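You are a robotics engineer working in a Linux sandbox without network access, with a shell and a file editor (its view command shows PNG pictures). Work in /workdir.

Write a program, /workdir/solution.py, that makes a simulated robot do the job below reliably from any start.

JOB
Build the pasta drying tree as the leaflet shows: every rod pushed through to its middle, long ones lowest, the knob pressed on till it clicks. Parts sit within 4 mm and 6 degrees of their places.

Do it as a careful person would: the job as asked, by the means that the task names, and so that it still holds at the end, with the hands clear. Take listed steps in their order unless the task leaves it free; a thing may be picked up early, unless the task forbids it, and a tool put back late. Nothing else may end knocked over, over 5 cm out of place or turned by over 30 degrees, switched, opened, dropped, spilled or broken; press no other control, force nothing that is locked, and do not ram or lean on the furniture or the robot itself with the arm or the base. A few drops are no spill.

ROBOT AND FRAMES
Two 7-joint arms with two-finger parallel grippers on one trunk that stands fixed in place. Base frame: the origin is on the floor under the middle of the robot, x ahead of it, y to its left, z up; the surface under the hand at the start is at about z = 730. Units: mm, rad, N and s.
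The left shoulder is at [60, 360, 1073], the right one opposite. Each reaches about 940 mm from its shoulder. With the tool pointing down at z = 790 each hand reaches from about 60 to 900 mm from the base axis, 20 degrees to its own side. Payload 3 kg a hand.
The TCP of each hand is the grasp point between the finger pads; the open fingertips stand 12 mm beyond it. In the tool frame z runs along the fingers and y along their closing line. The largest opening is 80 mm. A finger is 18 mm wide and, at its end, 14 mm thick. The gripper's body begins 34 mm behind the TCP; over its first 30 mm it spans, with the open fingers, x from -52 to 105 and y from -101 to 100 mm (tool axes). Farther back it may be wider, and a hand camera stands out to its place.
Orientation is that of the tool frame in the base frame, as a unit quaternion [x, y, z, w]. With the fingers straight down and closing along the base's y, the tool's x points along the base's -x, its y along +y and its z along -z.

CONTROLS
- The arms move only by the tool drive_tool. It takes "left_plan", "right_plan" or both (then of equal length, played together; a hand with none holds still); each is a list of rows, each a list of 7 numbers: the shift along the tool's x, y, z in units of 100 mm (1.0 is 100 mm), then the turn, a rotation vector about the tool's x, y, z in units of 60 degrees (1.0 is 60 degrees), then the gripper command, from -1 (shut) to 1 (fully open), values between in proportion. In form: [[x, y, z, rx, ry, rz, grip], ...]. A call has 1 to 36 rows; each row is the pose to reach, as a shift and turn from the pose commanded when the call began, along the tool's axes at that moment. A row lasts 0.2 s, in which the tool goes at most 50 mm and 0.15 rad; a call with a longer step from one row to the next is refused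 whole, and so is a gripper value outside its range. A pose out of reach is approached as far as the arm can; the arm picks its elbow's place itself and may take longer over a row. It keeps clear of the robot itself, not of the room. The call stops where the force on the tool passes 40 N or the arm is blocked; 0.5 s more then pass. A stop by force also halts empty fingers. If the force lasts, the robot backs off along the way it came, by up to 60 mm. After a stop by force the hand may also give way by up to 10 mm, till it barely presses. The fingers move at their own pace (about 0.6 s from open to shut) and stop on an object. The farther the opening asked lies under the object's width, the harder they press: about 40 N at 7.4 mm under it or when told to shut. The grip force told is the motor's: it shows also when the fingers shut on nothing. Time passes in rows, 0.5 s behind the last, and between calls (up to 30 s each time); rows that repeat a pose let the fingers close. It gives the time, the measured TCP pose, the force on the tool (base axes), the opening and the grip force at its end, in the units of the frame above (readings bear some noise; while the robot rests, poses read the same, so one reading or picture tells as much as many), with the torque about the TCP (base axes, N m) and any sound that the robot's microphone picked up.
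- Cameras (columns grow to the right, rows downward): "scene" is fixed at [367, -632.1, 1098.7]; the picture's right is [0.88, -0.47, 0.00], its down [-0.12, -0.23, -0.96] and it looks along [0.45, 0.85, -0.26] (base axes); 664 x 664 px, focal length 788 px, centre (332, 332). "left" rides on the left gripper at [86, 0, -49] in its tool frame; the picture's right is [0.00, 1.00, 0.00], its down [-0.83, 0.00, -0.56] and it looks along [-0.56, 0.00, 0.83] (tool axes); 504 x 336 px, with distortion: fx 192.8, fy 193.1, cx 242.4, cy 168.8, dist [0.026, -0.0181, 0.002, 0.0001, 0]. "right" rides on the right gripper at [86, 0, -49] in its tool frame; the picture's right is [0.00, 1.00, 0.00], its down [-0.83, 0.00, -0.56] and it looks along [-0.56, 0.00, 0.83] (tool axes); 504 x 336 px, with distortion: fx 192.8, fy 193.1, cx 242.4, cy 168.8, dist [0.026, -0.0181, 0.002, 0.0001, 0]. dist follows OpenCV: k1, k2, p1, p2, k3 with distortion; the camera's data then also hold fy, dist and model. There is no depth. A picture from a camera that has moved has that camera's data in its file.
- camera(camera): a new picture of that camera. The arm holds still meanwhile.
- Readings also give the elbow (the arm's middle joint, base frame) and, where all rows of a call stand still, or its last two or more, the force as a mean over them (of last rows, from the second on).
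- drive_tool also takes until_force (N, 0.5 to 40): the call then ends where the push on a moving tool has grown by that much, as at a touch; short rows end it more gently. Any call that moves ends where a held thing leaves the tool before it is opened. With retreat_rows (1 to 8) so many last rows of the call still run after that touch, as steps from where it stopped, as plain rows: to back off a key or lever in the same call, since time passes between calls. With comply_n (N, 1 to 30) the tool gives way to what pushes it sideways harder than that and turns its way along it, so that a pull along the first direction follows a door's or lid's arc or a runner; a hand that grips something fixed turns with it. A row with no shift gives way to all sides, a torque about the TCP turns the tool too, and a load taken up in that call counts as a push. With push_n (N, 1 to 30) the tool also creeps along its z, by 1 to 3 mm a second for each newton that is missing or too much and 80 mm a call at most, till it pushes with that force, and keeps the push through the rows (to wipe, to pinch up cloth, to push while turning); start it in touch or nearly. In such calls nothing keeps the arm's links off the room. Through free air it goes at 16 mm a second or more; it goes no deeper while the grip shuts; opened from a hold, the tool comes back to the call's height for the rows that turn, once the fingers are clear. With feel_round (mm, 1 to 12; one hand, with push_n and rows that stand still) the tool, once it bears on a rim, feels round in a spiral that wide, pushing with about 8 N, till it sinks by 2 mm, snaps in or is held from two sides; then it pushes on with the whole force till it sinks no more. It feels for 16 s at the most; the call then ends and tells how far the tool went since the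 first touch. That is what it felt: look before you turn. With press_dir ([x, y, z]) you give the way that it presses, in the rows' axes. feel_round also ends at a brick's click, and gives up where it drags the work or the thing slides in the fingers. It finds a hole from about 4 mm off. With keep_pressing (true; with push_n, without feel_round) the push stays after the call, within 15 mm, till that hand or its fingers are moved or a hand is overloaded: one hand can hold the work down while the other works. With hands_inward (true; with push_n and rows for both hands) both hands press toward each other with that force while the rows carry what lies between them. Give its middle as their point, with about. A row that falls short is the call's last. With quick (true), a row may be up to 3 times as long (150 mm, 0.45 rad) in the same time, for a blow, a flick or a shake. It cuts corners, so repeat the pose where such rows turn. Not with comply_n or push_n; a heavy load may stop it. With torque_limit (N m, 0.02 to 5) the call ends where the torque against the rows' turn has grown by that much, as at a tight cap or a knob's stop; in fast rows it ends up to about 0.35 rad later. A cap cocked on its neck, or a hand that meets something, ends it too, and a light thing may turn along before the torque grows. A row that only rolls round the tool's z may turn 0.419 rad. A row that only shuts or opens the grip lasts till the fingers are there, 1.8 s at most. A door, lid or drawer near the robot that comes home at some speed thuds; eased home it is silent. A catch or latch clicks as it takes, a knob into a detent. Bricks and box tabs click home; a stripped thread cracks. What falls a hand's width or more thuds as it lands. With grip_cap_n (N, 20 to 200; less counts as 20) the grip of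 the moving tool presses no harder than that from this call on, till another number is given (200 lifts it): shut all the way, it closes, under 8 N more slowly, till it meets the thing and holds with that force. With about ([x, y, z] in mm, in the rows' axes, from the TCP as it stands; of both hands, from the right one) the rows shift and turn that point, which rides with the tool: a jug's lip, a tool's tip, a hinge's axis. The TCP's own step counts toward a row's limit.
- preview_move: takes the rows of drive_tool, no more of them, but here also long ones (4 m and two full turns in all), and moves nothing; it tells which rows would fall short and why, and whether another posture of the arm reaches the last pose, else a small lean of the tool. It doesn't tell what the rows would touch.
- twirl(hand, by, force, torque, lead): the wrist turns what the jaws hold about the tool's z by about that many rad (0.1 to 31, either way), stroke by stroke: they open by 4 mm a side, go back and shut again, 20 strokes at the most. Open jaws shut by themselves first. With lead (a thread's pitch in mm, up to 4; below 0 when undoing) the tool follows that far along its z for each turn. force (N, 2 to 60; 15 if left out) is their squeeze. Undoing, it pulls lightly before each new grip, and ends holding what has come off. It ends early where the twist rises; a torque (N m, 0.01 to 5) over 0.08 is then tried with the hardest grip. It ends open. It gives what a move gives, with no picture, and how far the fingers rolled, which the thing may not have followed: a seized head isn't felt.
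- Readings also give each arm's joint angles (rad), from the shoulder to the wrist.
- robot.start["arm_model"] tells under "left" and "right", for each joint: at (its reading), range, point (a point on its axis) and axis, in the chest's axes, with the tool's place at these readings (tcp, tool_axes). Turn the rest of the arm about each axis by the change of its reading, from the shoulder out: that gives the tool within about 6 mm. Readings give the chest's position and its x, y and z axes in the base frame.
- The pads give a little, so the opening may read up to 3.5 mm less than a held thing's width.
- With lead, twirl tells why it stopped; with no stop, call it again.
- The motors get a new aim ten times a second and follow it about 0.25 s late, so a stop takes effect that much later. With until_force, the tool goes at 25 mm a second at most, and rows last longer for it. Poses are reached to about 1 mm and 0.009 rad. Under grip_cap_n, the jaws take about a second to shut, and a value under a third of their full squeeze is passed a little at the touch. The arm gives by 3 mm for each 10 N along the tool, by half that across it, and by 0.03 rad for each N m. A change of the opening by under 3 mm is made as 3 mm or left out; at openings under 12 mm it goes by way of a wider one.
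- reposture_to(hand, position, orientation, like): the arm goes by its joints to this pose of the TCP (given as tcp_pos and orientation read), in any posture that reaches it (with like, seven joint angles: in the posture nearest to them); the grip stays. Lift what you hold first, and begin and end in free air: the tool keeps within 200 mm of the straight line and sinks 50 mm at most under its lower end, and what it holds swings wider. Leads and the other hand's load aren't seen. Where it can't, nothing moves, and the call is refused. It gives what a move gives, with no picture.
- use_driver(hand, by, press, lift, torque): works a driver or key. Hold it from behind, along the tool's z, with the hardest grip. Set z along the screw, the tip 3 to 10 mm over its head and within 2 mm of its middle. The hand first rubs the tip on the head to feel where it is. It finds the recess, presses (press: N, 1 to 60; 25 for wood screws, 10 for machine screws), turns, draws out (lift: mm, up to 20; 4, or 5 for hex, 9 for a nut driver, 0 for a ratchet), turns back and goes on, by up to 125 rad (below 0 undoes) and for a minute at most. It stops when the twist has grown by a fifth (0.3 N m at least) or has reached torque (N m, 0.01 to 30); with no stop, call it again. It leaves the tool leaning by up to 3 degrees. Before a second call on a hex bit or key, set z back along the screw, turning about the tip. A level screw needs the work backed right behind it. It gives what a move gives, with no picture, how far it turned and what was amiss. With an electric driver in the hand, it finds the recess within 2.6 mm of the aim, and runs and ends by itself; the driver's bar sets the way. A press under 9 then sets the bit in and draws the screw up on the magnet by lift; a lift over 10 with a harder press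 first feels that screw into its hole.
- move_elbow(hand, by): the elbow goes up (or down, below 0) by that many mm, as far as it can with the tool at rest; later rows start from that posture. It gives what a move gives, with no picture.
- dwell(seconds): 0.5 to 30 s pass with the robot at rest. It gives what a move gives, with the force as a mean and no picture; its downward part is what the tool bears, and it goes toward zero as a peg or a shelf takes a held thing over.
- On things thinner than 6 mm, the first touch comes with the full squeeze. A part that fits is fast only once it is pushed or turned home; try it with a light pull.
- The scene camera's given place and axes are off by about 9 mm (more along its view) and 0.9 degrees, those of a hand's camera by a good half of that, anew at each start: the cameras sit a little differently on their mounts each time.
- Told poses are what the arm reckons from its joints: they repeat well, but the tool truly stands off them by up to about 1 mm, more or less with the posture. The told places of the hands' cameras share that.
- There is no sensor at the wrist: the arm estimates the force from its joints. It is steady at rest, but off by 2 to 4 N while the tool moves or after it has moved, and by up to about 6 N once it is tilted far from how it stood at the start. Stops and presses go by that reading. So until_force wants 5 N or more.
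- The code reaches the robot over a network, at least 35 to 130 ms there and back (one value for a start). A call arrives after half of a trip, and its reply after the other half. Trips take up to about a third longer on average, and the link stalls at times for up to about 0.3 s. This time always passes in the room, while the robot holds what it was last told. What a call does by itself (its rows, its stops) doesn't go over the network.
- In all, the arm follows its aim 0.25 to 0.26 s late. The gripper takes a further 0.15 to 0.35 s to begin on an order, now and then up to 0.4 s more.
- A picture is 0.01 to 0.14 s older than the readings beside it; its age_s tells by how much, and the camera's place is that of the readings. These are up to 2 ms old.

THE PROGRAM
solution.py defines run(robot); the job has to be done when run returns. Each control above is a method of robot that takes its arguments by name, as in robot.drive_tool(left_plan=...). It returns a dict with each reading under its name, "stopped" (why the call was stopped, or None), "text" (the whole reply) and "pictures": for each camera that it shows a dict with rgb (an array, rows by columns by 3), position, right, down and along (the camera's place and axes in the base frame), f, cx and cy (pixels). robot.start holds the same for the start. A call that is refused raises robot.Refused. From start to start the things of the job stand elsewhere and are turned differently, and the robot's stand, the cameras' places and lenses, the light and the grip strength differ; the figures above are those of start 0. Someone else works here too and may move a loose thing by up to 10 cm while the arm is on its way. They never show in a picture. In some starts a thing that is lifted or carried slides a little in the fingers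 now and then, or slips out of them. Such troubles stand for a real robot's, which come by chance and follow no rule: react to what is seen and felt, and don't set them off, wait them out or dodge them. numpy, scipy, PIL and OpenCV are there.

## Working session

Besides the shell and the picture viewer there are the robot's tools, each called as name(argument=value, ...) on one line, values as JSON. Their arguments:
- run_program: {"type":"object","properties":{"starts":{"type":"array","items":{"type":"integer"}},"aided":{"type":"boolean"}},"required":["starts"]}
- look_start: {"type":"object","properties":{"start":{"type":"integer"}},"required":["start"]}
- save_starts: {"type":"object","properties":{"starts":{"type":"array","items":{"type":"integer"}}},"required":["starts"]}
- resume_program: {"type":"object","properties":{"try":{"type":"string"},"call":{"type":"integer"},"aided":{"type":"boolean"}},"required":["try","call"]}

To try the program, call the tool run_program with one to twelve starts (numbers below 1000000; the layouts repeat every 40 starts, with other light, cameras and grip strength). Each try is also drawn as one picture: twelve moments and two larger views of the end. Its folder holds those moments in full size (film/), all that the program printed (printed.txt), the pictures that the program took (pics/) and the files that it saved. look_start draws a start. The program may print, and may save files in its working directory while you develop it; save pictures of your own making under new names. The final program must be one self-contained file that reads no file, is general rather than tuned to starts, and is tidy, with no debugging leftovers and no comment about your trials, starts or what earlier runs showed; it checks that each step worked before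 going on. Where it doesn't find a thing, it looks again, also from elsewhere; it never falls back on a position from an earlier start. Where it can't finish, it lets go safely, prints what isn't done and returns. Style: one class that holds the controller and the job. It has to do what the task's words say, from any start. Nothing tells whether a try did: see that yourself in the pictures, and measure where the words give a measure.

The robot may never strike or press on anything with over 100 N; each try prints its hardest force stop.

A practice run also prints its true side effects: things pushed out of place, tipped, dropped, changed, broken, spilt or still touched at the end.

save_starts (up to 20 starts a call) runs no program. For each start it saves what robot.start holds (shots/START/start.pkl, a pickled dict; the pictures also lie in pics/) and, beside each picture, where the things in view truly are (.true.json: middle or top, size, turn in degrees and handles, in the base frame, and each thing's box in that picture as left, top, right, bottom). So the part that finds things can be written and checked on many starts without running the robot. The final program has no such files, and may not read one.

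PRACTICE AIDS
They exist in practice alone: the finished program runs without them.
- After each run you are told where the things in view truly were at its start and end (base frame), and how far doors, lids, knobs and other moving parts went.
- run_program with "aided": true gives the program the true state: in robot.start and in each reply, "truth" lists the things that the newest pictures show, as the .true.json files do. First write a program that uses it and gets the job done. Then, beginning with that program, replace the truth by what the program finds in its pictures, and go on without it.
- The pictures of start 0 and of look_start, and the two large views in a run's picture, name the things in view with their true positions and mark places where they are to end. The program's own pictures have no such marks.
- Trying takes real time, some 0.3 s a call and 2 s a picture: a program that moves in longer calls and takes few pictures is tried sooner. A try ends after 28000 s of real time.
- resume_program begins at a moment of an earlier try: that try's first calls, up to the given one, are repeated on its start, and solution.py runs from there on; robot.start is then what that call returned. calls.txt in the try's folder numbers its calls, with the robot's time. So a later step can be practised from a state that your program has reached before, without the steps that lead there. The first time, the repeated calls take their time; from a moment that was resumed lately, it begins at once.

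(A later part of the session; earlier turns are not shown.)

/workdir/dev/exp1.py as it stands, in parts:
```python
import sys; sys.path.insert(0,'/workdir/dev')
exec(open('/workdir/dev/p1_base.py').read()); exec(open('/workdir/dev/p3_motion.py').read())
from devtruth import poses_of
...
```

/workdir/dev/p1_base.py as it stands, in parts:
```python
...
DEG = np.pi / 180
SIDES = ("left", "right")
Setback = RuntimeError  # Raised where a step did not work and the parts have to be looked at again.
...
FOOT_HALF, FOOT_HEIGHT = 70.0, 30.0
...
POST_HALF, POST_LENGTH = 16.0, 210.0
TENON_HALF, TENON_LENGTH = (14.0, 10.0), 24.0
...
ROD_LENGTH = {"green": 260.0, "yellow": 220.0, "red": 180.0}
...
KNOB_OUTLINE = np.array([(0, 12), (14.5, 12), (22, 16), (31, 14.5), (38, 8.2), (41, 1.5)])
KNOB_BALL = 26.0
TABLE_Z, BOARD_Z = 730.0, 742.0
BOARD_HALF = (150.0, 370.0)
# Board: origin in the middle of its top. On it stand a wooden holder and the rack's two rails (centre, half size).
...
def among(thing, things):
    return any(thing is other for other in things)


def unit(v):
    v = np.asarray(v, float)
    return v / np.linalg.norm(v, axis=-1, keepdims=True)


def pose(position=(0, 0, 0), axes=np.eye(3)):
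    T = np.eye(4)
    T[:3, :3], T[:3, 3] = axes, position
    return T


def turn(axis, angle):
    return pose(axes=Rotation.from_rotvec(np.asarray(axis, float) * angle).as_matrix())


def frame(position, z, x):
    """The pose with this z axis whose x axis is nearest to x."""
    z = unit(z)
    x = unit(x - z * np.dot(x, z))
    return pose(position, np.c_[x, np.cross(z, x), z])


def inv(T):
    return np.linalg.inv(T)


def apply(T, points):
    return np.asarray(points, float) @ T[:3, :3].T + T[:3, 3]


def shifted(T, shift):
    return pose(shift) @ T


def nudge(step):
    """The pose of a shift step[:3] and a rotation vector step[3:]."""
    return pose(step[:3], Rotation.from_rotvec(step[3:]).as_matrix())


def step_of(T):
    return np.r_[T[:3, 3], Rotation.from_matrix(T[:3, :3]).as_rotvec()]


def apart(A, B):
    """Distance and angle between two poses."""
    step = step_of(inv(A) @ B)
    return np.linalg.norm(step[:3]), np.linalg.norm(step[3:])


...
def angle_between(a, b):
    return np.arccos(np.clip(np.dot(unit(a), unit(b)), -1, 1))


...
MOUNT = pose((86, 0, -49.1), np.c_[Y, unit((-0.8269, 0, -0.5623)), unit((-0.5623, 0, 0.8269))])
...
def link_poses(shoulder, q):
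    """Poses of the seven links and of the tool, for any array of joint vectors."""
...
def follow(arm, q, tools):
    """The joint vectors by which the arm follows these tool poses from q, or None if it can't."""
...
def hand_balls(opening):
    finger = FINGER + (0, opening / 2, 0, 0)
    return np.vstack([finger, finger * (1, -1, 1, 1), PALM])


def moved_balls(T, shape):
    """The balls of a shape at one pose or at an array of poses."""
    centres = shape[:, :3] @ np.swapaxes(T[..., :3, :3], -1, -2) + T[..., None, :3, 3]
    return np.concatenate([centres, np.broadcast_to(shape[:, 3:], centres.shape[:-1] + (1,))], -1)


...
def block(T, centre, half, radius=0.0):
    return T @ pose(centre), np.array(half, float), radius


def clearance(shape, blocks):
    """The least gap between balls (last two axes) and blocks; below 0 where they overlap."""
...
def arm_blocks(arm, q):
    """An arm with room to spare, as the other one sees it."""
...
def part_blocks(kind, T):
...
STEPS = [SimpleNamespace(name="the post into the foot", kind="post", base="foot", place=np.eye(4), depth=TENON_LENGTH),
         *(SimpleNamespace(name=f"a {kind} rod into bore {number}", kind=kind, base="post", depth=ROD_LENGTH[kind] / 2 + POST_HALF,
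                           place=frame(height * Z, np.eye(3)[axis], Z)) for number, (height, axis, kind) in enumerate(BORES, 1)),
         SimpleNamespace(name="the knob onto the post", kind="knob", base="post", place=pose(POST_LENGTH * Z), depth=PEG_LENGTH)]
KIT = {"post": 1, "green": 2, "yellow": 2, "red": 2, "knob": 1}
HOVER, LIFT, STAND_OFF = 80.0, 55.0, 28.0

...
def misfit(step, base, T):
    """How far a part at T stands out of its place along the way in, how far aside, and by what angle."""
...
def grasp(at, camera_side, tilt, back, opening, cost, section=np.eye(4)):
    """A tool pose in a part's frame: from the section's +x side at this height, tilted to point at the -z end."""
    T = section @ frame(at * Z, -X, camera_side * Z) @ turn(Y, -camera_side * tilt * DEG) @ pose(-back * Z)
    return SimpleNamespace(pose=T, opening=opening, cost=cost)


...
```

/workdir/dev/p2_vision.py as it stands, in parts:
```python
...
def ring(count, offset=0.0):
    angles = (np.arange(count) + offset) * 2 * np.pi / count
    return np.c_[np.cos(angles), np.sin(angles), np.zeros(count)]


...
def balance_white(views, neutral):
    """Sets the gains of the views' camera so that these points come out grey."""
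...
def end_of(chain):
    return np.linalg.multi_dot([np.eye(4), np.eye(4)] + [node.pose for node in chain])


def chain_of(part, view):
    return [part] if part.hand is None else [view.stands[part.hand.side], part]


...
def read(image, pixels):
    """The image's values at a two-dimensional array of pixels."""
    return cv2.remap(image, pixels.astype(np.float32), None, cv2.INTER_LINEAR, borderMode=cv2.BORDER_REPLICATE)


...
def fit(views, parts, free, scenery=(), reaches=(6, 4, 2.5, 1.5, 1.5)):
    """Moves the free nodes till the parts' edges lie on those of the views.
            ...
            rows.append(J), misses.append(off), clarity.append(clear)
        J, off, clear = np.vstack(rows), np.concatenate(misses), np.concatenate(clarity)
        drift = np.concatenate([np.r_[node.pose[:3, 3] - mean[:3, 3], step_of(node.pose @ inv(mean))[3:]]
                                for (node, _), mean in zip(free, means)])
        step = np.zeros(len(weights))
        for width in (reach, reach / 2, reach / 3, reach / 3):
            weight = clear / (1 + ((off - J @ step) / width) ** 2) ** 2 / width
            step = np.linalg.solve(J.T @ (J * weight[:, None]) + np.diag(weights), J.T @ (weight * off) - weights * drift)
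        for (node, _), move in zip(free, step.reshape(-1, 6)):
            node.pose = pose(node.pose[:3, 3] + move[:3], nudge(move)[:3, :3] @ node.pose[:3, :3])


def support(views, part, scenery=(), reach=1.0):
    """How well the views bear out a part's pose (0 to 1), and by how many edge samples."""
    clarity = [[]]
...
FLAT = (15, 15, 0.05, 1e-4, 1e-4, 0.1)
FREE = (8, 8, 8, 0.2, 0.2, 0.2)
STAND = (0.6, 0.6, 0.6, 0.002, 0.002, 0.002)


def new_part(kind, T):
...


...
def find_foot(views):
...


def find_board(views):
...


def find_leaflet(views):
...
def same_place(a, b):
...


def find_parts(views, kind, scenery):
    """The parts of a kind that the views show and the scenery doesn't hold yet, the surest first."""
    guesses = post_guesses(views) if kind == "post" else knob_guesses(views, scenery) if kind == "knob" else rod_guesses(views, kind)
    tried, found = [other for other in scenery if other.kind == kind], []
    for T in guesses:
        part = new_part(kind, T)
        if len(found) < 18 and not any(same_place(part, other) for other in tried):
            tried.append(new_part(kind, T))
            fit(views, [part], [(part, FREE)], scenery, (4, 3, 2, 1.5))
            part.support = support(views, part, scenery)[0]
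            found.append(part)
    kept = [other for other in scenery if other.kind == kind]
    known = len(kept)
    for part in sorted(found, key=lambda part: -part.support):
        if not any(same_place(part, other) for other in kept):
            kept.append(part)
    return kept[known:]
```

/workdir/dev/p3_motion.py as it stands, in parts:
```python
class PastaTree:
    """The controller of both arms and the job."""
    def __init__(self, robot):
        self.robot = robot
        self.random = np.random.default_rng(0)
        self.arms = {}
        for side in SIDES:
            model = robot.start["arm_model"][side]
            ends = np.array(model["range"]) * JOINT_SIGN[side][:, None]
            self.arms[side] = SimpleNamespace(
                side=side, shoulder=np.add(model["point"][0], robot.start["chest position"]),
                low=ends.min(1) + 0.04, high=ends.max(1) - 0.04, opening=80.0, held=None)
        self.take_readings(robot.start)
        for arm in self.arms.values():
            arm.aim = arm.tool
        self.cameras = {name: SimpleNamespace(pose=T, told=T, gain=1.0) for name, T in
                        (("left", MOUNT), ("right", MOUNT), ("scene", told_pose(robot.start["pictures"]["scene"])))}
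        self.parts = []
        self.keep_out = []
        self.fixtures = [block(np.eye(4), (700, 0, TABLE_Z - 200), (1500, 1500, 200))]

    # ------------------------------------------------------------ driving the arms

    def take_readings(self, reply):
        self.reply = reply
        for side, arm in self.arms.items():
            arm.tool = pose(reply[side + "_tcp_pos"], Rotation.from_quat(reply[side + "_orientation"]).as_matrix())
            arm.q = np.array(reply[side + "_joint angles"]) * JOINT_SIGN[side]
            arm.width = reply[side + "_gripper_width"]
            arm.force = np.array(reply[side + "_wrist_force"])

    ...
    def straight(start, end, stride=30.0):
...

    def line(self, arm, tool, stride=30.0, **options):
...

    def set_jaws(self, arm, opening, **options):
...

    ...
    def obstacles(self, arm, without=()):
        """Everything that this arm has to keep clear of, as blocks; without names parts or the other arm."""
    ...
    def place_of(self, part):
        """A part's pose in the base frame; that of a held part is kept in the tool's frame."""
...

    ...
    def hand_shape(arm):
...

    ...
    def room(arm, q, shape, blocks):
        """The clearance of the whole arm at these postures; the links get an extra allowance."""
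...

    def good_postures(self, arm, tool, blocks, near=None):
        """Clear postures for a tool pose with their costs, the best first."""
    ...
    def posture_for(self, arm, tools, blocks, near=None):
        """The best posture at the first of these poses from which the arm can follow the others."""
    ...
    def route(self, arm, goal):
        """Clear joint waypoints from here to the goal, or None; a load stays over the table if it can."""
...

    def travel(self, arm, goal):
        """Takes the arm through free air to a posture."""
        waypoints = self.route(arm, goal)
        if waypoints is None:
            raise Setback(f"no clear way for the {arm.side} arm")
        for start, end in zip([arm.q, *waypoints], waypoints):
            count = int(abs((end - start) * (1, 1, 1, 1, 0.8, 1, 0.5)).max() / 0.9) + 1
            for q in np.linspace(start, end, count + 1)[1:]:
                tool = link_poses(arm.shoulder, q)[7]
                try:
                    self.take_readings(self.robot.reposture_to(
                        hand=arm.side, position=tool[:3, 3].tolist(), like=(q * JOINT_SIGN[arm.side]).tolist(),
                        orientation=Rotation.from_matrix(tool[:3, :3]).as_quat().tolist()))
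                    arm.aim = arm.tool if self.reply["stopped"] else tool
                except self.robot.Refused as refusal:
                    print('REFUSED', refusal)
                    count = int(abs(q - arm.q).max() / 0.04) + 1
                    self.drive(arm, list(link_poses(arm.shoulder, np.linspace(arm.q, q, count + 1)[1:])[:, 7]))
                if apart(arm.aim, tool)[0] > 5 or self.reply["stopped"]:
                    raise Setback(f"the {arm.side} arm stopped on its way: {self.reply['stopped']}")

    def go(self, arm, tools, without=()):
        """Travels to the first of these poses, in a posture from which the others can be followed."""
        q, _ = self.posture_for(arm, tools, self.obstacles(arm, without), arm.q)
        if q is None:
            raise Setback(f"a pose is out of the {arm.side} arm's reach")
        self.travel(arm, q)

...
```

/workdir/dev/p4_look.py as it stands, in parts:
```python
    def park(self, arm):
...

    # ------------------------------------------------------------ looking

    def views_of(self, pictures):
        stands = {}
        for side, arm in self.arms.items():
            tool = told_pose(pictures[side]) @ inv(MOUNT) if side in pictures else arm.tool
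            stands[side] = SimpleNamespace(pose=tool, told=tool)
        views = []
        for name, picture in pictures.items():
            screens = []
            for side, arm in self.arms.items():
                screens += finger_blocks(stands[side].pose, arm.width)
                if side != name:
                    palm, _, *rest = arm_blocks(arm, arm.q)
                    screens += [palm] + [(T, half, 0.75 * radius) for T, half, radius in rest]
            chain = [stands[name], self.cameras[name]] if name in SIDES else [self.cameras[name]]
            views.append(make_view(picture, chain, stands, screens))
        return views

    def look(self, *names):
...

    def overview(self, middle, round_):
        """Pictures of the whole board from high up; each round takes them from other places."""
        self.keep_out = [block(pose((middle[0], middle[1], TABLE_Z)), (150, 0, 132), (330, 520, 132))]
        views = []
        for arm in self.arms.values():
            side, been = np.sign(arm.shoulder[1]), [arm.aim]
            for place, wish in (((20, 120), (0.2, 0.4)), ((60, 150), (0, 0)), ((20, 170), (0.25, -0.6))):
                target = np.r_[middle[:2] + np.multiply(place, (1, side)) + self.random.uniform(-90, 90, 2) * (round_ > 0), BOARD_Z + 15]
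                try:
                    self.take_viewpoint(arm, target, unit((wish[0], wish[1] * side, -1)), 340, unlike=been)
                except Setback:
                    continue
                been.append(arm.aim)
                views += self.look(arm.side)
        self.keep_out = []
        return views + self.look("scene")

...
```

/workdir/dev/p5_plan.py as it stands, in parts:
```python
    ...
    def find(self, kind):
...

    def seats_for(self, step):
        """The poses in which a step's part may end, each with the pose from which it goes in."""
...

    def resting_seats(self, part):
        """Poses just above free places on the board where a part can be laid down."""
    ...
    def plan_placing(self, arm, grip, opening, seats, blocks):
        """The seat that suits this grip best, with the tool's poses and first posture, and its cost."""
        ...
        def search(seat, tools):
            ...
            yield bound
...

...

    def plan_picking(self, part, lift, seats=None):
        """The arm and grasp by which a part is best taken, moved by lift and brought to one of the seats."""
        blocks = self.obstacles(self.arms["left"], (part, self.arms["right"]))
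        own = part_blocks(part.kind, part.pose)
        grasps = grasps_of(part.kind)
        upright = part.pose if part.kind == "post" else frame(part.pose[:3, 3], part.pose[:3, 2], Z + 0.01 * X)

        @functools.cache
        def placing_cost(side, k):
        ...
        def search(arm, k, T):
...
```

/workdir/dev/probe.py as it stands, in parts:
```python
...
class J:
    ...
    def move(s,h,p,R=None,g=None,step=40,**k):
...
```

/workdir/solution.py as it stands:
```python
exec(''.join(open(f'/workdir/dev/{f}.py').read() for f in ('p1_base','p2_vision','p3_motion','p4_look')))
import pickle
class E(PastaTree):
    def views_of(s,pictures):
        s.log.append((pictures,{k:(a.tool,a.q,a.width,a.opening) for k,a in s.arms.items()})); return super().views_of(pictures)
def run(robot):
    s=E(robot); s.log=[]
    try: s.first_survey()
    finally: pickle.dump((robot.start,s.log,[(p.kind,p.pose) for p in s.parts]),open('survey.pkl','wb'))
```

```bash
cd /workdir/dev && python3 - <<'E'
p='p2_vision.py'; s=open(p).read()
s=s.replace('''STAND = (0.6, 0.6, 0.6, 0.002, 0.002, 0.002)
''','''RESTING = (6, 6, 0.7, 0.01, 0.01, 0.15)
STANDING = (2, 2, 0.3, 0.005, 0.005, 0.03)
STAND = (0.6, 0.6, 0.6, 0.002, 0.002, 0.002)
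SURE = 0.3  # The least support with which a part counts as seen.
''')
s=s.replace('''        for (node, _), move in zip(free, step.reshape(-1, 6)):
            node.pose = pose(node.pose[:3, 3] + move[:3], nudge(move)[:3, :3] @ node.pose[:3, :3])
''','''        for (node, _), move in zip(free, step.reshape(-1, 6)):
            node.pose = pose(node.pose[:3, 3] + move[:3], nudge(move)[:3, :3] @ node.pose[:3, :3])
    for (node, _), mean in zip(free, means):
        if getattr(node, "kind", None) in ROUND:
            node.pose = frame(node.pose[:3, 3], node.pose[:3, 2], mean[:3, 0])
''')
s=s.replace('''            part.support = support(views, part, scenery)[0]
            found.append(part)
''','''            part.support = support(views, part, scenery)[0]
            found.append(part)
''')
s=s.replace('''        if not any(same_place(part, other) for other in kept):
            kept.append(part)
    return kept[known:]
''','''        if part.support > SURE and not any(same_place(part, other) for other in kept):
            kept.append(part)
    return kept[known:]


def other_poses(part):
    """Poses to which a part may have slid in the fingers, or with which it could be mistaken."""
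    T = part.pose
    if part.kind == "knob":
        ball = T @ pose(KNOB_BALL * Z)
        return [ball @ turn(axis, angle * DEG) @ pose(-KNOB_BALL * Z)
                for axis, angle in [(X, 180), *itertools.product((X, Y), (-50, -25, 25, 50))]]
    if part.hand is None:
        return [T @ pose(shift * Z) for shift in (-9, 9)]
    rolls = (-24, -12, 12, 24) if part.kind == "post" else ()
    middle = pose(POST_HALF * Z) @ inv(pose(POST_HALF * Z))
    return [T @ turn(Z, roll * DEG) for roll in rolls] + [
        turn(Y, angle * DEG) @ T @ pose(shift * Z) for angle in (0, -4, 4, -9, 9, -15, 15, -23, 23, -33, 33) for shift in (0, -9, 9)]


def refit(views, part, leeway, scenery, starts=()):
    """Fits a part from its pose and from other starts, keeps the best, and gives its support."""
    results = []
    for k, part.pose in enumerate([part.pose, *starts]):
        fit(views, [part], [(part, leeway)], scenery)
        results.append((support(views, part, scenery)[0], -k, part.pose))
    score, _, part.pose = max(results, key=lambda result: result[0] + 0.02 * (result[1] == 0))
    return score
''').replace('''    middle = pose(POST_HALF * Z) @ inv(pose(POST_HALF * Z))
''','')
open(p,'w').write(s)

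p='p1_base.py'; s=open(p).read()
s=s.replace('''KNOB_BALL = 26.0
''','''KNOB_BALL = 26.0
ROUND = ("knob", *ROD_LENGTH)
''')
s=s.replace('''HOVER, LIFT''','''GRIP_WIDTH = {"post": (24, 48), "knob": (20, 35), **dict.fromkeys(ROD_LENGTH, (5, 13))}
HOVER, LIFT''')
open(p,'w').write(s)

p='p3_motion.py'; s=open(p).read()
s=s.replace('''        self.keep_out = []
''','''        self.keep_out = []
        self.clicked = False
        self.near_edge = 0.0
''')
s=s.replace('''        waypoints = self.route(arm, goal)
        if waypoints is None:
            raise Setback(f"no clear way for the {arm.side} arm")
''','''        waypoints = self.route(arm, goal)
        if waypoints is None and make_way and self.other(arm).held is None:
            self.park(self.other(arm), make_way=False)
            waypoints = self.route(arm, goal)
        if waypoints is None:
            raise Setback(f"there is no clear way for the {arm.side} arm")
''').replace("def travel(self, arm, goal):","def travel(self, arm, goal, make_way=True):")
s=s[:s.index("    def go(self")]+'''    def park(self, arm, make_way=True):
        """Takes a hand up and aside; with a load it stays over the table."""
        side = np.sign(arm.shoulder[1])
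        place = frame((430, 500 * side, 1110) if arm.held is None else (self.near_edge + 80, 300 * side, 1120), -Z, -X)
        if apart(arm.aim, place)[0] > 10:
            q, _ = self.posture_for(arm, [place], self.obstacles(arm, [self.other(arm)]), arm.q)
            if q is None:
                raise Setback(f"the {arm.side} arm can't get out of the way")
            self.travel(arm, q, make_way)

    def sweep(self, arm, q, tools):
        """The postures along straight lines from q through these poses, or None if the arm can't follow."""
        ends = [link_poses(arm.shoulder, q)[7], *tools]
        return follow(arm, q, [T for a, b in zip(ends, ends[1:]) for T in self.straight(a, b, 40)])

    def approach(self, arm, plan):
        """Travels to where a plan begins, after the other arm has left the room that the plan needs."""
        other = self.other(arm)
        if self.room(arm, self.sweep(arm, plan.q, plan.tools), self.hand_shape(arm), arm_blocks(other, other.q)).min() < 20:
            self.park(other)
        self.travel(arm, plan.q)

    def withdraw(self, arm):
        """Draws an open hand back from whatever is near, along its fingers if that way is clear."""
        shape, blocks, back = self.hand_shape(arm), self.obstacles(arm), -arm.aim[:3, 2]

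        def merit(tool):
            path = follow(arm, arm.q, np.linspace(arm.aim, tool, 9)[1:])
            return -np.inf if path is None else np.minimum(self.room(arm, path, shape, blocks), 2).sum()

        self.line(arm, max((shifted(arm.aim, HOVER * unit(way)) for way in (back, back + Z, Z, Z - X, -X)), key=merit), 15)

    def take_viewpoint(self, arm, target, wish, distance, screens, reserved=(), unlike=()):
        """Brings a hand's camera to look at a point past the screens, from as near to the wished direction as it can."""
        shape, blocks = self.hand_shape(arm), [*self.obstacles(arm), *reserved]
        options = []
        for bearing, slope, far in itertools.product(np.arange(0, 360, 15) * DEG, np.arange(10, 86, 12.5) * DEG, (1, 1.25, 1.6)):
            along = np.array((np.cos(slope) * np.cos(bearing), np.cos(slope) * np.sin(bearing), -np.sin(slope)))
            cost = (angle_between(along, wish) / 0.45) ** 2 + 2 * (far - 1)
            options.append((cost, frame(target - along * distance * far, along, np.cross(Z, along))))
        best = (None, np.inf)
        for cost, camera in sorted(options, key=lambda option: option[0]):
            if cost > min(best[1], 16):
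                break
            sight = np.linspace(camera[:3, 3], target - 25 * camera[:3, 2], 25)
            if clearance(np.c_[sight, np.full(25, 8.0)], screens) < 0:
                continue
            for roll in np.arange(8) * 45 * DEG:
                tool = camera @ turn(Z, roll) @ turn(X, -5 * DEG) @ inv(self.cameras[arm.side].pose)
                total = cost + sum(4 * np.exp(-(apart(tool, other)[1] / 0.9) ** 2) for other in unlike)
                if total < best[1] and clearance(moved_balls(tool, shape), blocks) > 28:
                    q, extra = self.good_postures(arm, tool, blocks, arm.q)
                    if len(q) and total + extra[0] < best[1]:
                        best = (q[0], total + extra[0])
        if best[0] is None:
            raise Setback(f"the {arm.side} camera can't get a view")
        self.travel(arm, best[0], make_way=False)
'''
s=s.replace('''        self.reply = reply
''','''        self.reply = reply
        self.clicked |= bool(re.search(r"heard:.*(snap|click)", reply["text"]))
''')
s=s.replace('''        self.take_readings(robot.start)
        for arm''','''        self.clicked = False
        self.take_readings(robot.start)
        for arm''').replace('''        self.keep_out = []
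        self.clicked = False
''','''        self.keep_out = []
''')
open(p,'w').write(s)

p='p4_look.py'; s=open(p).read()
s=s[s.index("\n    # ------------------------------------------------------------ looking"):s.index("    def overview(")]+'''    def overview(self, middle, scatter):
        """Pictures of the whole board from high up, taken from places that are scattered by so much."""
        self.keep_out = [block(pose((middle[0], middle[1], TABLE_Z)), (150, 0, 132), (330, 520, 132))]
        views = []
        try:
            for arm in self.arms.values():
                side, been = np.sign(arm.shoulder[1]), [arm.aim]
                for place, wish in (((20, 120), (0.2, 0.4)), ((60, 150), (0, 0)), ((20, 170), (0.25, -0.6))):
                    target = np.r_[middle[:2] + np.multiply(place, (1, side)) + self.random.uniform(-scatter, scatter, 2), BOARD_Z + 15]
                    other = self.other(arm)
                    try:
                        self.take_viewpoint(arm, target, unit((wish[0], wish[1] * side, -1)), 340, arm_blocks(other, other.q), unlike=been)
                    except Setback:
                        if self.reply["stopped"]:
                            raise
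                        continue
                    been.append(arm.aim)
                    views += self.look(arm.side)
        finally:
            self.keep_out = []
        return views + self.look("scene")

    def calibrate(self, views, parts, reaches):
        """Finds where the cameras really sit, together with the places of these resting parts."""
        free = [(part, FLAT if part.kind in ("foot", "board") else FREE) for part in parts]
        free += [(camera, (6, 6, 6, 0.012, 0.012, 0.012)) for camera in self.cameras.values()]
        if reaches[0] < 5:
            free += [(view.chain[0], STAND) for view in views if len(view.chain) > 1]
        fit(views, parts, free, self.parts or parts, reaches)

    def find_ground(self, views):
        """The board, the foot and the leaflet as the views show them; the first time the cameras are set by them."""
        board, foot = find_board(views), find_foot(views)
        if board is None or foot is None:
            return []
        if self.parts:
            standing = [part for part in self.parts if part.kind in KIT]
            fit(views, [board, foot], [(board, FLAT), (foot, FLAT)], [foot, *standing], (10, 8, 6, 4, 3, 2, 1.5))
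            before = self.find("foot").pose
            foot.pose = min((foot.pose @ turn(Z, k * np.pi / 2) for k in range(4)), key=lambda T: apart(T, before)[1])
        else:
            self.calibrate(views, [foot, board], (12, 10, 8, 6, 4, 3, 2))
            neutral = apply(foot.pose, np.r_[ring(20) * 35, ring(20) * 55, ring(40) * 125 - FOOT_HEIGHT * Z])
            for camera in self.cameras.values():
                balance_white([view for view in views if view.chain[-1] is camera], neutral)
            self.calibrate(views, [foot, board], (2, 1.5))
            foot.pose = max((foot.pose, foot.pose @ turn(Z, np.pi / 2)), key=lambda T: support(views, new_part("foot", T))[0])
        leaflet = find_leaflet(views) or next((part for part in self.parts if part.kind == "leaflet"), None)
        return [board, foot] + ([leaflet] if leaflet else [])

    def survey(self, attempt):
        """Looks the table over and finds every part anew; while one is missing, it looks again from elsewhere."""
        first = not self.parts
        if first:
            views = self.views_of(self.robot.start["pictures"])
            rough = find_foot(views) or find_board(views)
            middle = rough.pose[:3, 3] if rough else np.array((750.0, 0, 0))
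        else:
            views, middle = [], self.find("board").pose[:3, 3]
            for arm in sorted(self.arms.values(), key=lambda arm: arm.held is not None):
                self.park(arm)
        for scatter in (min(20 * attempt, 60), 100, 180):
            views = views[-7:] + self.overview(middle, scatter)
            found = self.find_ground(views)
            if not found:
                continue
            self.near_edge = found[0].pose[0, 3] - BOARD_HALF[0] - 50
            known = [part for part in self.parts if part.kind in KIT]
            kept = [part for part in known if part.hand or refit(views, part, FREE, found + known, other_poses(part)) > SURE]
            for kind, count in KIT.items():
                for part in kept:
                    if part.kind == kind and not any(other.kind == kind and same_place(part, other) for other in found):
                        found.append(part)
                missing = count - sum(part.kind == kind for part in found)
                if missing:
                    found += find_parts(views, kind, found)[:missing]
            self.parts = found
            if first:
                self.calibrate(views, [part for part in found if part.kind not in ("leaflet", "knob")], (2, 1.5))
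            if sum(part.kind in KIT for part in found) == len(STEPS):
                return
        if not self.parts:
            raise Setback("the board and the foot are not to be seen")

    def watch(self, step, arm):
        """Sets the free hand's camera to see from the side how the held part meets its place."""
        other, base = self.other(arm), self.find(step.base)
        now, place = self.place_of(arm.held), base.pose @ step.place
        way = place[:3, 3] - now[:3, 3]
        target = place[:3, 3] - (POST_HALF + 10) * unit(way) * (step.kind in ROD_LENGTH) + 10 * Z * (step.kind not in ROD_LENGTH)
        across = unit(np.cross(Z, target - (arm.aim @ MOUNT)[:3, 3]))
        across *= np.sign(across @ (target - other.shoulder))
        end = shifted(arm.aim, way)
        path = self.sweep(arm, arm.q, [end, end @ pose(-HOVER * Z)])
        reserved = part_blocks(step.kind, shifted(now, way)) + [shape for q in ([] if path is None else path) for shape in arm_blocks(arm, q)]
        screens = arm_blocks(arm, arm.q) + [shape for part in self.parts if part.kind == "leaflet" for shape in part_blocks(part.kind, part.pose)]
        self.take_viewpoint(other, target, across - 0.45 * Z + self.random.normal(0, 0.08, 3), 160, screens, reserved)

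    def measure(self, step, part, search=False):
        """Looks with both hands at a part and at what takes it. Gives the part's pose in the base frame."""
        views = self.look(*SIDES)
        bases = [self.find(kind) for kind in ("foot", "post") if kind in ("foot", step.base)]
        free = [(part, FREE), *((base, STANDING) for base in bases), *((stand, STAND) for stand in views[0].stands.values())]
        before = part.pose
        for thorough in (search, True):
            if thorough:
                part.pose = before
                refit(views, part, FREE, self.parts, other_poses(part))
            fit(views, [part, *bases], free, self.parts)
            if min(support(views, thing, self.parts)[0] for thing in (part, bases[-1])) > SURE:
                return end_of(chain_of(part, views[0]))
        raise Setback(f"the {step.base} or the part for it is not where it should be")
'''
open(p,'w').write(s)
E
cat > p6_job.py <<'E'

    # ------------------------------------------------------------ handling parts

    def holds(self, arm, kind):
        low, high = GRIP_WIDTH[kind]
        return low < arm.width < high

    def take(self, plan):
        """Grasps a part as planned, following it with the hand's camera on the way down."""
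        arm, part, grip = plan.arm, plan.part, plan.grasp.pose
        part.pose = plan.turned
        self.set_jaws(arm, plan.grasp.opening)
        self.approach(arm, plan)
        for back in (HOVER / 2, 0):
            score = refit(self.look(arm.side), part, RESTING, self.parts, other_poses(part))
            distance, angle = apart(part.pose @ grip, plan.tools[1])
            if score < SURE or distance > 12 or angle > 0.25:
                raise Setback(f"the {part.kind} part has been moved")
            goal = part.pose @ grip @ pose(-back * Z)
            if not self.line(arm, goal, 10, until_force=12) and apart(arm.tool, goal)[0] > 5:
                raise Setback(f"the hand did not get down to the {part.kind} part")
        self.set_jaws(arm, 0)
        if not self.holds(arm, part.kind):
            raise Setback(f"the fingers missed the {part.kind} part")
        part.pose, part.hand, arm.held = inv(grip), arm, part

    def lift(self, arm):
        """Lifts what the hand has grasped and sees how it sits in the fingers."""
        part = arm.held
        if not self.line(arm, shifted(arm.aim, LIFT * Z), 12) or not self.holds(arm, part.kind):
            raise Setback(f"the {part.kind} part did not come up")
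        if refit(self.look(arm.side), part, FREE, self.parts, other_poses(part)) < SURE:
            self.lay_down(arm)
            raise Setback(f"the {part.kind} part sits oddly in the fingers")

    def let_go(self, arm):
        if arm.held is not None:
            arm.held.pose = self.place_of(arm.held)
            arm.held.hand = arm.held = None
        self.set_jaws(arm, max(arm.width + 18, arm.opening, 28))
        self.withdraw(arm)

    def plan_held(self, arm, seats):
        return self.plan_placing(arm, inv(arm.held.pose), arm.width + 18, seats, self.obstacles(arm, [self.other(arm)]))[0]

    def lay_down(self, arm):
        """Lays the held part on a free place of the board."""
        plan = self.plan_held(arm, self.resting_seats(arm.held))
        if plan is None:
            raise Setback(f"there is no place to lay the {arm.held.kind} part down")
        self.approach(arm, plan)
        self.line(arm, shifted(plan.tools[1], -15 * Z), 10, until_force=6)
        self.let_go(arm)

    def move_over(self, part):
        """Lays a part where it can be grasped better."""
        plan, _ = self.plan_picking(part, LIFT * Z, self.resting_seats(part))
        if plan is None:
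            raise Setback(f"no hand can get at the {part.kind} part")
        self.take(plan)
        self.lift(plan.arm)
        self.lay_down(plan.arm)

    def align(self, step, arm, seat, search):
        """Steers the held part to just before its hole, in line with it. Gives how far out it then is."""
        part, out = arm.held, step.depth + 6
        for trial in range(6):
            now = self.measure(step, part, search and trial == 0)
            goal = self.find(step.base).pose @ seat @ pose(out * Z)
            if step.kind in ROUND:
                goal = frame(goal[:3, 3], goal[:3, 2], now[:3, 0])
            lead = pose(-Z * (step.depth - POST_HALF if step.kind in ROD_LENGTH else TENON_LENGTH * (step.kind == "post")))
            miss = step_of(inv(goal @ lead) @ now @ lead)
            slack = 1 + trial / 2
            if np.linalg.norm(miss[:2]) < 0.35 * slack and abs(miss[2]) < 3 and np.linalg.norm(miss[3:]) < 0.4 * DEG * slack * (1 + 3 * (step.kind == "knob")):
                return out + miss[2]
            tool = goal @ inv(now) @ arm.aim
            path = self.sweep(arm, arm.q, [tool, shifted(tool, -out * goal[:3, 2])])
            if path is None or self.room(arm, path, hand_balls(arm.width), self.obstacles(arm, [self.other(arm)])).min() < 0:
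                raise Setback(f"the {part.kind} part has turned too far in the fingers")
            if not self.line(arm, tool, 8, until_force=10):
                raise Setback(f"the hand stopped on its way to the {step.base}")
        raise Setback(f"the {part.kind} part does not come into line")

    def slide(self, step, arm, axis, out, goal):
        """Slides the held part along the axis from so far out to the goal. Gives where it then is."""
        base = self.find(step.base)
        self.line(arm, shifted(arm.aim, (goal - out) * axis), 6, until_force=7 if step.kind in ROD_LENGTH else 12)
        if not self.holds(arm, step.kind):
            raise Setback(f"the {step.kind} part has slipped out")
        now = self.measure(step, arm.held)
        return (now[:3, 3] - (base.pose @ step.place)[:3, 3]) @ axis

    def enter(self, step, arm):
        """Brings the held part to its hole and a little way into it. Gives the way out and how far out it is."""
        plan = self.plan_held(arm, self.seats_for(step))
        if plan is None:
            self.lay_down(arm)
            raise Setback(f"the {step.kind} part can't be put in with this grasp")
        base = self.find(step.base)
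        seat = inv(base.pose) @ plan.seat.pose
        self.approach(arm, plan)
        self.watch(step, arm)
        for trial in range(3):
            out = self.align(step, arm, seat, trial == 0)
            axis, clear = (base.pose @ seat)[:3, 2], arm.aim
            try:
                out = self.slide(step, arm, axis, out, step.depth - 8)
                if out < step.depth - 4.5:
                    return axis, out
            except Setback:
                self.line(arm, shifted(clear, 10 * axis), 6)
                raise
            self.line(arm, shifted(clear, 10 * axis), 6)
        raise Setback(f"the {step.kind} part does not go into its hole")

    def push_home(self, step, arm, axis, out):
        """Pushes a part that has entered its hole to its place, and the knob on till it clicks."""
        if step.kind == "knob":
            self.line(arm, shifted(arm.aim, -out * axis), 3)
            for _ in range(7):
                if self.clicked or arm.force @ axis > 28 or not self.line(arm, shifted(arm.aim, -3 * axis), 3):
                    break
            self.line(arm, shifted(arm.aim, max((arm.tool - arm.aim)[:3, 3] @ axis - 2, 0) * axis), 5)
            return
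        beyond, halts = 2.0 * (step.kind == "post"), 0
        while abs(out) > 0.8 and halts < 3:
            goal = np.sign(out) * max(abs(out) - 50, -beyond)
            before, out = out, self.slide(step, arm, axis, out, goal)
            halts += abs(out - goal) > 4 or abs(before) < 4

    def press_knob(self, knob):
        """Presses on the knob's tip with shut fingers."""
        tip = apply(knob.pose, KNOB_OUTLINE[-1, 0] * Z)
        seats = [SimpleNamespace(pose=T, start=shifted(T, 30 * Z), cost=lean / 0.2)
                 for way, lean in itertools.product(ring(8), (0, 0.2, 0.4)) for T in [frame(tip, -Z, way) @ turn(Y, lean)]]
        options = [(self.plan_placing(arm, pose(-12 * Z), 0, seats, self.obstacles(arm, (knob, self.other(arm)))), arm)
                   for arm in self.arms.values()]
        (plan, _), arm = min(options, key=lambda option: option[0][1])
        if plan is None:
            raise Setback("no hand can press on the knob")
        self.set_jaws(arm, 0)
        self.approach(arm, plan)
        self.line(arm, shifted(plan.tools[1], -25 * Z), 3, until_force=34)
        self.clicked |= arm.force[2] > 30
        self.line(arm, shifted(arm.aim, 50 * Z), 10)

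    # ------------------------------------------------------------ the job

    def part_in(self, step):
        """The resting part that is in this step's hole, and how far it stands out."""
        for base, part in itertools.product(self.parts, repeat=2):
            if (base.kind, part.kind) == (step.base, step.kind) and base.hand is part.hand is None:
                out, aside, angle = misfit(step, base.pose, part.pose)
                if abs(out) < step.depth - 2 and aside < 4 and angle < (14 if step.kind == "knob" else 6) * DEG:
                    return part, out
        return None, np.inf

    def is_done(self, step):
        return abs(self.part_in(step)[1]) < 2.8 and (self.clicked or step.kind != "knob")

    def fetch(self, step):
        """Lifts a loose part for a step in a grasp that suits its place. Gives the arm."""
        for arm in self.arms.values():
            if arm.held is not None and arm.held.kind == step.kind:
                return arm
            if arm.held is not None:
                self.lay_down(arm)
        used = [self.part_in(other)[0] for other in STEPS]
        loose = [part for part in self.parts if part.kind == step.kind and not among(part, used)]
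        if not loose:
            raise Setback(f"the {step.kind} part is not to be seen")
        for _ in range(3):
            plan, _ = min((self.plan_picking(part, LIFT * Z, self.seats_for(step)) for part in loose), key=lambda option: option[1])
            if plan is not None:
                self.take(plan)
                self.lift(plan.arm)
                return plan.arm
            self.move_over(loose[0])
        raise Setback(f"the {step.kind} part can't be grasped")

    def free_knob(self):
        """Moves the knob aside if the rods would keep the hands from it."""
        resting, post = self.parts, self.find("post")
        knob = next((part for part in resting if part.kind == "knob"), None)
        if knob is None or knob.hand or self.part_in(STEPS[-1])[0]:
            return
        self.parts = [part for part in resting if part.kind not in ROD_LENGTH]
        self.parts += [new_part(step.kind, post.pose @ step.place) for step in STEPS[1:-1]]
        plan, cost = self.plan_picking(knob, LIFT * Z, self.seats_for(STEPS[-1]))
        self.parts = resting
        if plan is None:
            self.move_over(knob)

    def do(self, step):
        """Does one step, or mends it where the part is in its hole but not home."""
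        part, out = self.part_in(step)
        if part is None:
            self.clicked &= step.kind != "knob"
            arm = self.fetch(step)
            axis, out = self.enter(step, arm)
        elif step.kind == "knob":
            return self.press_knob(part)
        else:
            axis = (self.find(step.base).pose @ step.place)[:3, 2]
            plan, _ = self.plan_picking(part, -out * axis)
            if plan is None:
                raise Setback(f"no hand can get at the {step.kind} part")
            arm = plan.arm
            self.take(plan)
        held = arm.held
        try:
            if part is not None:
                self.watch(step, arm)
            self.push_home(step, arm, axis, out)
        finally:
            self.let_go(arm)
        self.measure(step, held)

    def recover(self):
        """After a setback: an empty hand opens and draws back."""
        for arm in self.arms.values():
            self.set_jaws(arm, arm.opening)
            if arm.held is None or not self.holds(arm, arm.held.kind):
                self.let_go(arm)

    def run(self):
        best, stalls = -1, 0
        for attempt in range(20):
            try:
                self.survey(attempt)
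                if all(map(self.is_done, STEPS)):
                    break
                for step in STEPS:
                    if step is STEPS[1] and not self.is_done(step):
                        self.free_knob()
                    for _ in range(3):
                        if not self.is_done(step):
                            self.do(step)
                    if not self.is_done(step):
                        raise Setback(f"{step.name} did not work")
            except Setback as setback:
                print(f"Setback: {setback}; looking again.")
                self.recover()
            done = sum(map(self.is_done, STEPS))
            best, stalls = max(best, done), (stalls + 1) * (done <= best)
            if stalls == 5:
                break
        self.finish()

    def finish(self):
        """Lays down what is still held, takes the hands clear and tells what is not done."""
        for arm in self.arms.values():
            try:
                if arm.held is not None:
                    self.lay_down(arm)
                self.park(arm)
            except Setback as setback:
                print(f"While clearing the hands: {setback}.")
        undone = [step.name for step in STEPS if not self.is_done(step)]
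        print("Not done: " + "; ".join(undone) if undone else "The drying tree is built.")


def run(robot):
    PastaTree(robot).run()
E
cat > build.sh <<'E'
#!/bin/sh
# build.sh        -> the clean solution.py ;  build.sh dev -> the same with the logging hooks
cd /workdir/dev
cat p1_base.py p2_vision.py p3_motion.py p4_look.py p5_plan.py p6_job.py > ../solution.py
[ "$1" = dev ] && printf '\n\nexec(open("/workdir/dev/hooks.py").read())\n' >> ../solution.py
python3 -m py_compile ../solution.py
E
chmod +x build.sh
cat > hooks.py <<'E'
import pickle,time,traceback,sys
_log=open('log.txt','w'); _S=[None]; _dump=[]
np.set_printoptions(precision=1,suppress=True,linewidth=200)
def note(*a):
    s=_S[0]; print(f"{s.reply.get('clock',0):6.1f}" if s and hasattr(s,'reply') else '',*a,file=_log,flush=True)
def _wrap(name,after=None,before=None):
    f=getattr(PastaTree,name)
    def g(s,*a,**k):
        if before: before(s,*a,**k)
        t=time.process_time(); r=f(s,*a,**k); s._dt=time.process_time()-t
        if after: after(s,r,*a,**k)
        return r
    setattr(PastaTree,name,g)
def _state(s): return dict(parts=[(p.kind,p.pose,p.hand and p.hand.side) for p in s.parts],cams={k:(c.pose,c.gain) for k,c in s.cameras.items()},arms={k:(a.tool,a.q,a.width,a.opening,a.aim) for k,a in s.arms.items()})
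def _views(s,pictures): s._n=len(_dump); _dump.append((pictures,_state(s)))
_wrap('views_of',before=_views)
def _look(s,r,*n): s._v=r
_wrap('look',_look)
_refit=refit
def refit(views,part,leeway,scenery,starts=()):
    b=part.pose; r=_refit(views,part,leeway,scenery,starts); d=step_of(inv(b)@part.pose)
    note(f' refit#{_S[0]._n} {part.kind} {"held" if part.hand else ""} s={r:.2f} n={support(views,part,scenery)[1]} moved',d[:3],d[3:]/DEG); return r
def _meas(s,r,step,part,search=False):
    base=s.find(step.base); o,a,g=misfit(step,base.pose,r); v=s._v
    lead=step.depth-POST_HALF if step.kind in ROD_LENGTH else TENON_LENGTH*(step.kind=='post')
    L=inv(base.pose@step.place)@r; tip=apply(L,-lead*Z)
    note(f' meas#{s._n} out={o:.1f} tip',tip[:2],f'ang={g/DEG:.2f} s',*(f'{support([w],t,s.parts)[0]:.2f}/{support([w],t,s.parts)[1]}' for t in (part,base) for w in v),'base',(base.pose@step.place)[:3,3],'F',part.hand.force if part.hand else '')
_wrap('measure',_meas)
def _drv(s,r,arm,tools,**k):
    h=re.findall('heard:.*',s.reply['text'])
    if not r or h: note(' drive',arm.side,r,s.reply['stopped'],h,'F',arm.force,'left %.1f'%apart(arm.tool,tools[-1])[0],'w',arm.width,[l for l in s.reply['text'].split('\n') if 'reach' in l][:1])
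_wrap('drive',_drv)
def _pp(s,r,part,lift,seats=None):
    p=r[0]
    if p is None: note(f'plan {part.kind} NONE {s._dt:.0f}s'); return
    G=p.grasp.pose; note(f"plan {part.kind} {p.arm.side} at{G[2,3]:.0f} tilt{np.degrees(np.arcsin(-G[2,2])):.0f} cam{np.sign(G[2,0]):+.0f} lean{np.degrees(np.arcsin(p.tools[1][2,1])):.0f} op{p.grasp.opening:.0f} c{r[1]:.1f} {s._dt:.0f}s at",p.tools[1][:3,3])
_wrap('plan_picking',_pp)
_wrap('take',lambda s,r,p:note(' took w',p.arm.width,'err',(p.arm.tool-p.tools[1])[:3,3]))
_wrap('do',before=lambda s,st:note('DO',st.name))
_wrap('lay_down',before=lambda s,a:note('LAY DOWN'))
_wrap('press_knob',lambda s,r,k:note('pressed',s.clicked))
_wrap('watch',lambda s,r,st,a:note(f' watch {s._dt:.0f}s cam',(s.other(a).aim@MOUNT)[:3,3],'holder z',a.aim[:3,2]))
_wrap('survey',lambda s,r,a:note(f'SURVEY {s._dt:.0f}s',[(p.kind,*apply(p.pose,Z*{'post':99,'knob':20.5}.get(p.kind,0)).round().astype(int).tolist()) for p in s.parts[1:]],[round(float(s.part_in(st)[1]),1) for st in STEPS]))
_wrap('recover',before=lambda s:note('SETBACK',sys.exc_info()[1],[f.name for f in traceback.extract_tb(sys.exc_info()[2]) if f.name!='g'][1:]))
def run(robot):
    s=_S[0]=PastaTree(robot)
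    exec(open('/workdir/dev/extra.py').read(),globals(),{'s':s})
    try: s.run()
    finally: pickle.dump((robot.start,_dump),open('dump.pkl','wb'))
E
echo "" > extra.py; ./build.sh dev; wc -l ../solution.py; python3 -c "
import pickle; print(pickle.load(open('/workdir/shots/0/start.pkl','rb')).keys())"; python3 -m pyflakes ../solution.py 2>&1 | head
```

```text
1595 ../solution.py
dict_keys(['stopped', 'text', 'clock', 'left_tcp_pos', 'left_orientation', 'left_wrist_force', 'left_wrist_torque', 'left_gripper_width', 'left_finger_force', 'left_joint angles', 'left_elbow', 'right_tcp_pos', 'right_orientation', 'right_wrist_force', 'right_wrist_torque', 'right_gripper_width', 'right_finger_force', 'right_joint angles', 'right_elbow', 'chest position', 'chest axes', 'pictures', 'arm_model'])
python3.13: No module named pyflakes
```

run_program(starts=[76], aided=true)

```text
start 76: the program ran to its end; ended at 572 s after 391 calls; force stops 0; side effects: pt rod0 is still touched; picture: runs/019_start76/film.png
truly, at the start (base frame, mm): marble foot middle [727.0, 211.0, 757.0], turned -86.0 degrees; drying tree post middle [718.0, 567.0, 758.0], turned 83.0 degrees; long drying rod middle [748.0, -64.0, 759.0], turned 4.0 degrees; long drying rod middle [739.0, 56.0, 759.0], turned 4.0 degrees; medium drying rod middle [754.0, -143.0, 759.0], turned 4.0 degrees; medium drying rod middle [745.0, -24.0, 759.0], turned 4.0 degrees; short drying rod middle [742.0, 16.0, 759.0], turned 4.0 degrees; short drying rod middle [751.0, -103.0, 759.0], turned 4.0 degrees; top knob middle [618.0, 176.0, 757.0], turned -154.0 degrees; black work board middle [728.0, 201.0, 746.0], turned -86.0 degrees
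truly, at the end (base frame, mm): marble foot middle [740.0, 214.0, 757.0], turned -88.0 degrees; drying tree post middle [740.0, 214.0, 871.0], turned 92.0 degrees; long drying rod middle [580.0, 210.0, 876.0], turned 5.0 degrees; long drying rod middle [740.0, 214.0, 851.0], turned -88.0 degrees; medium drying rod middle [754.0, -143.0, 759.0], turned 4.0 degrees; medium drying rod middle [745.0, -24.0, 759.0], turned 4.0 degrees; short drying rod middle [742.0, 16.0, 759.0], turned 4.0 degrees; short drying rod middle [751.0, -103.0, 759.0], turned 4.0 degrees; top knob middle [613.0, 178.0, 757.0], turned 135.0 degrees; black work board middle [728.0, 201.0, 746.0], turned -86.0 degrees
Setback: there is no place to lay the green part down; looking again.
Setback: the green part does not go into its hole; looking again.
Setback: the post or the part for it is not where it should be; looking again.
REFUSED it found no way there; nothing moved
Setback: the post or the part for it is not where it should be; looking again.
Setback: the green part does not go into its hole; looking again.
Setback: the green part does not go into its hole; looking again.
While clearing the hands: there is no place to lay the green part down.
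Not done: the post into the foot; a green rod into bore 1; a green rod into bore 2; a yellow rod into bore 3; a yellow rod into bore 4; a red rod into bore 5; a red rod into bore 6; the knob onto the post
```

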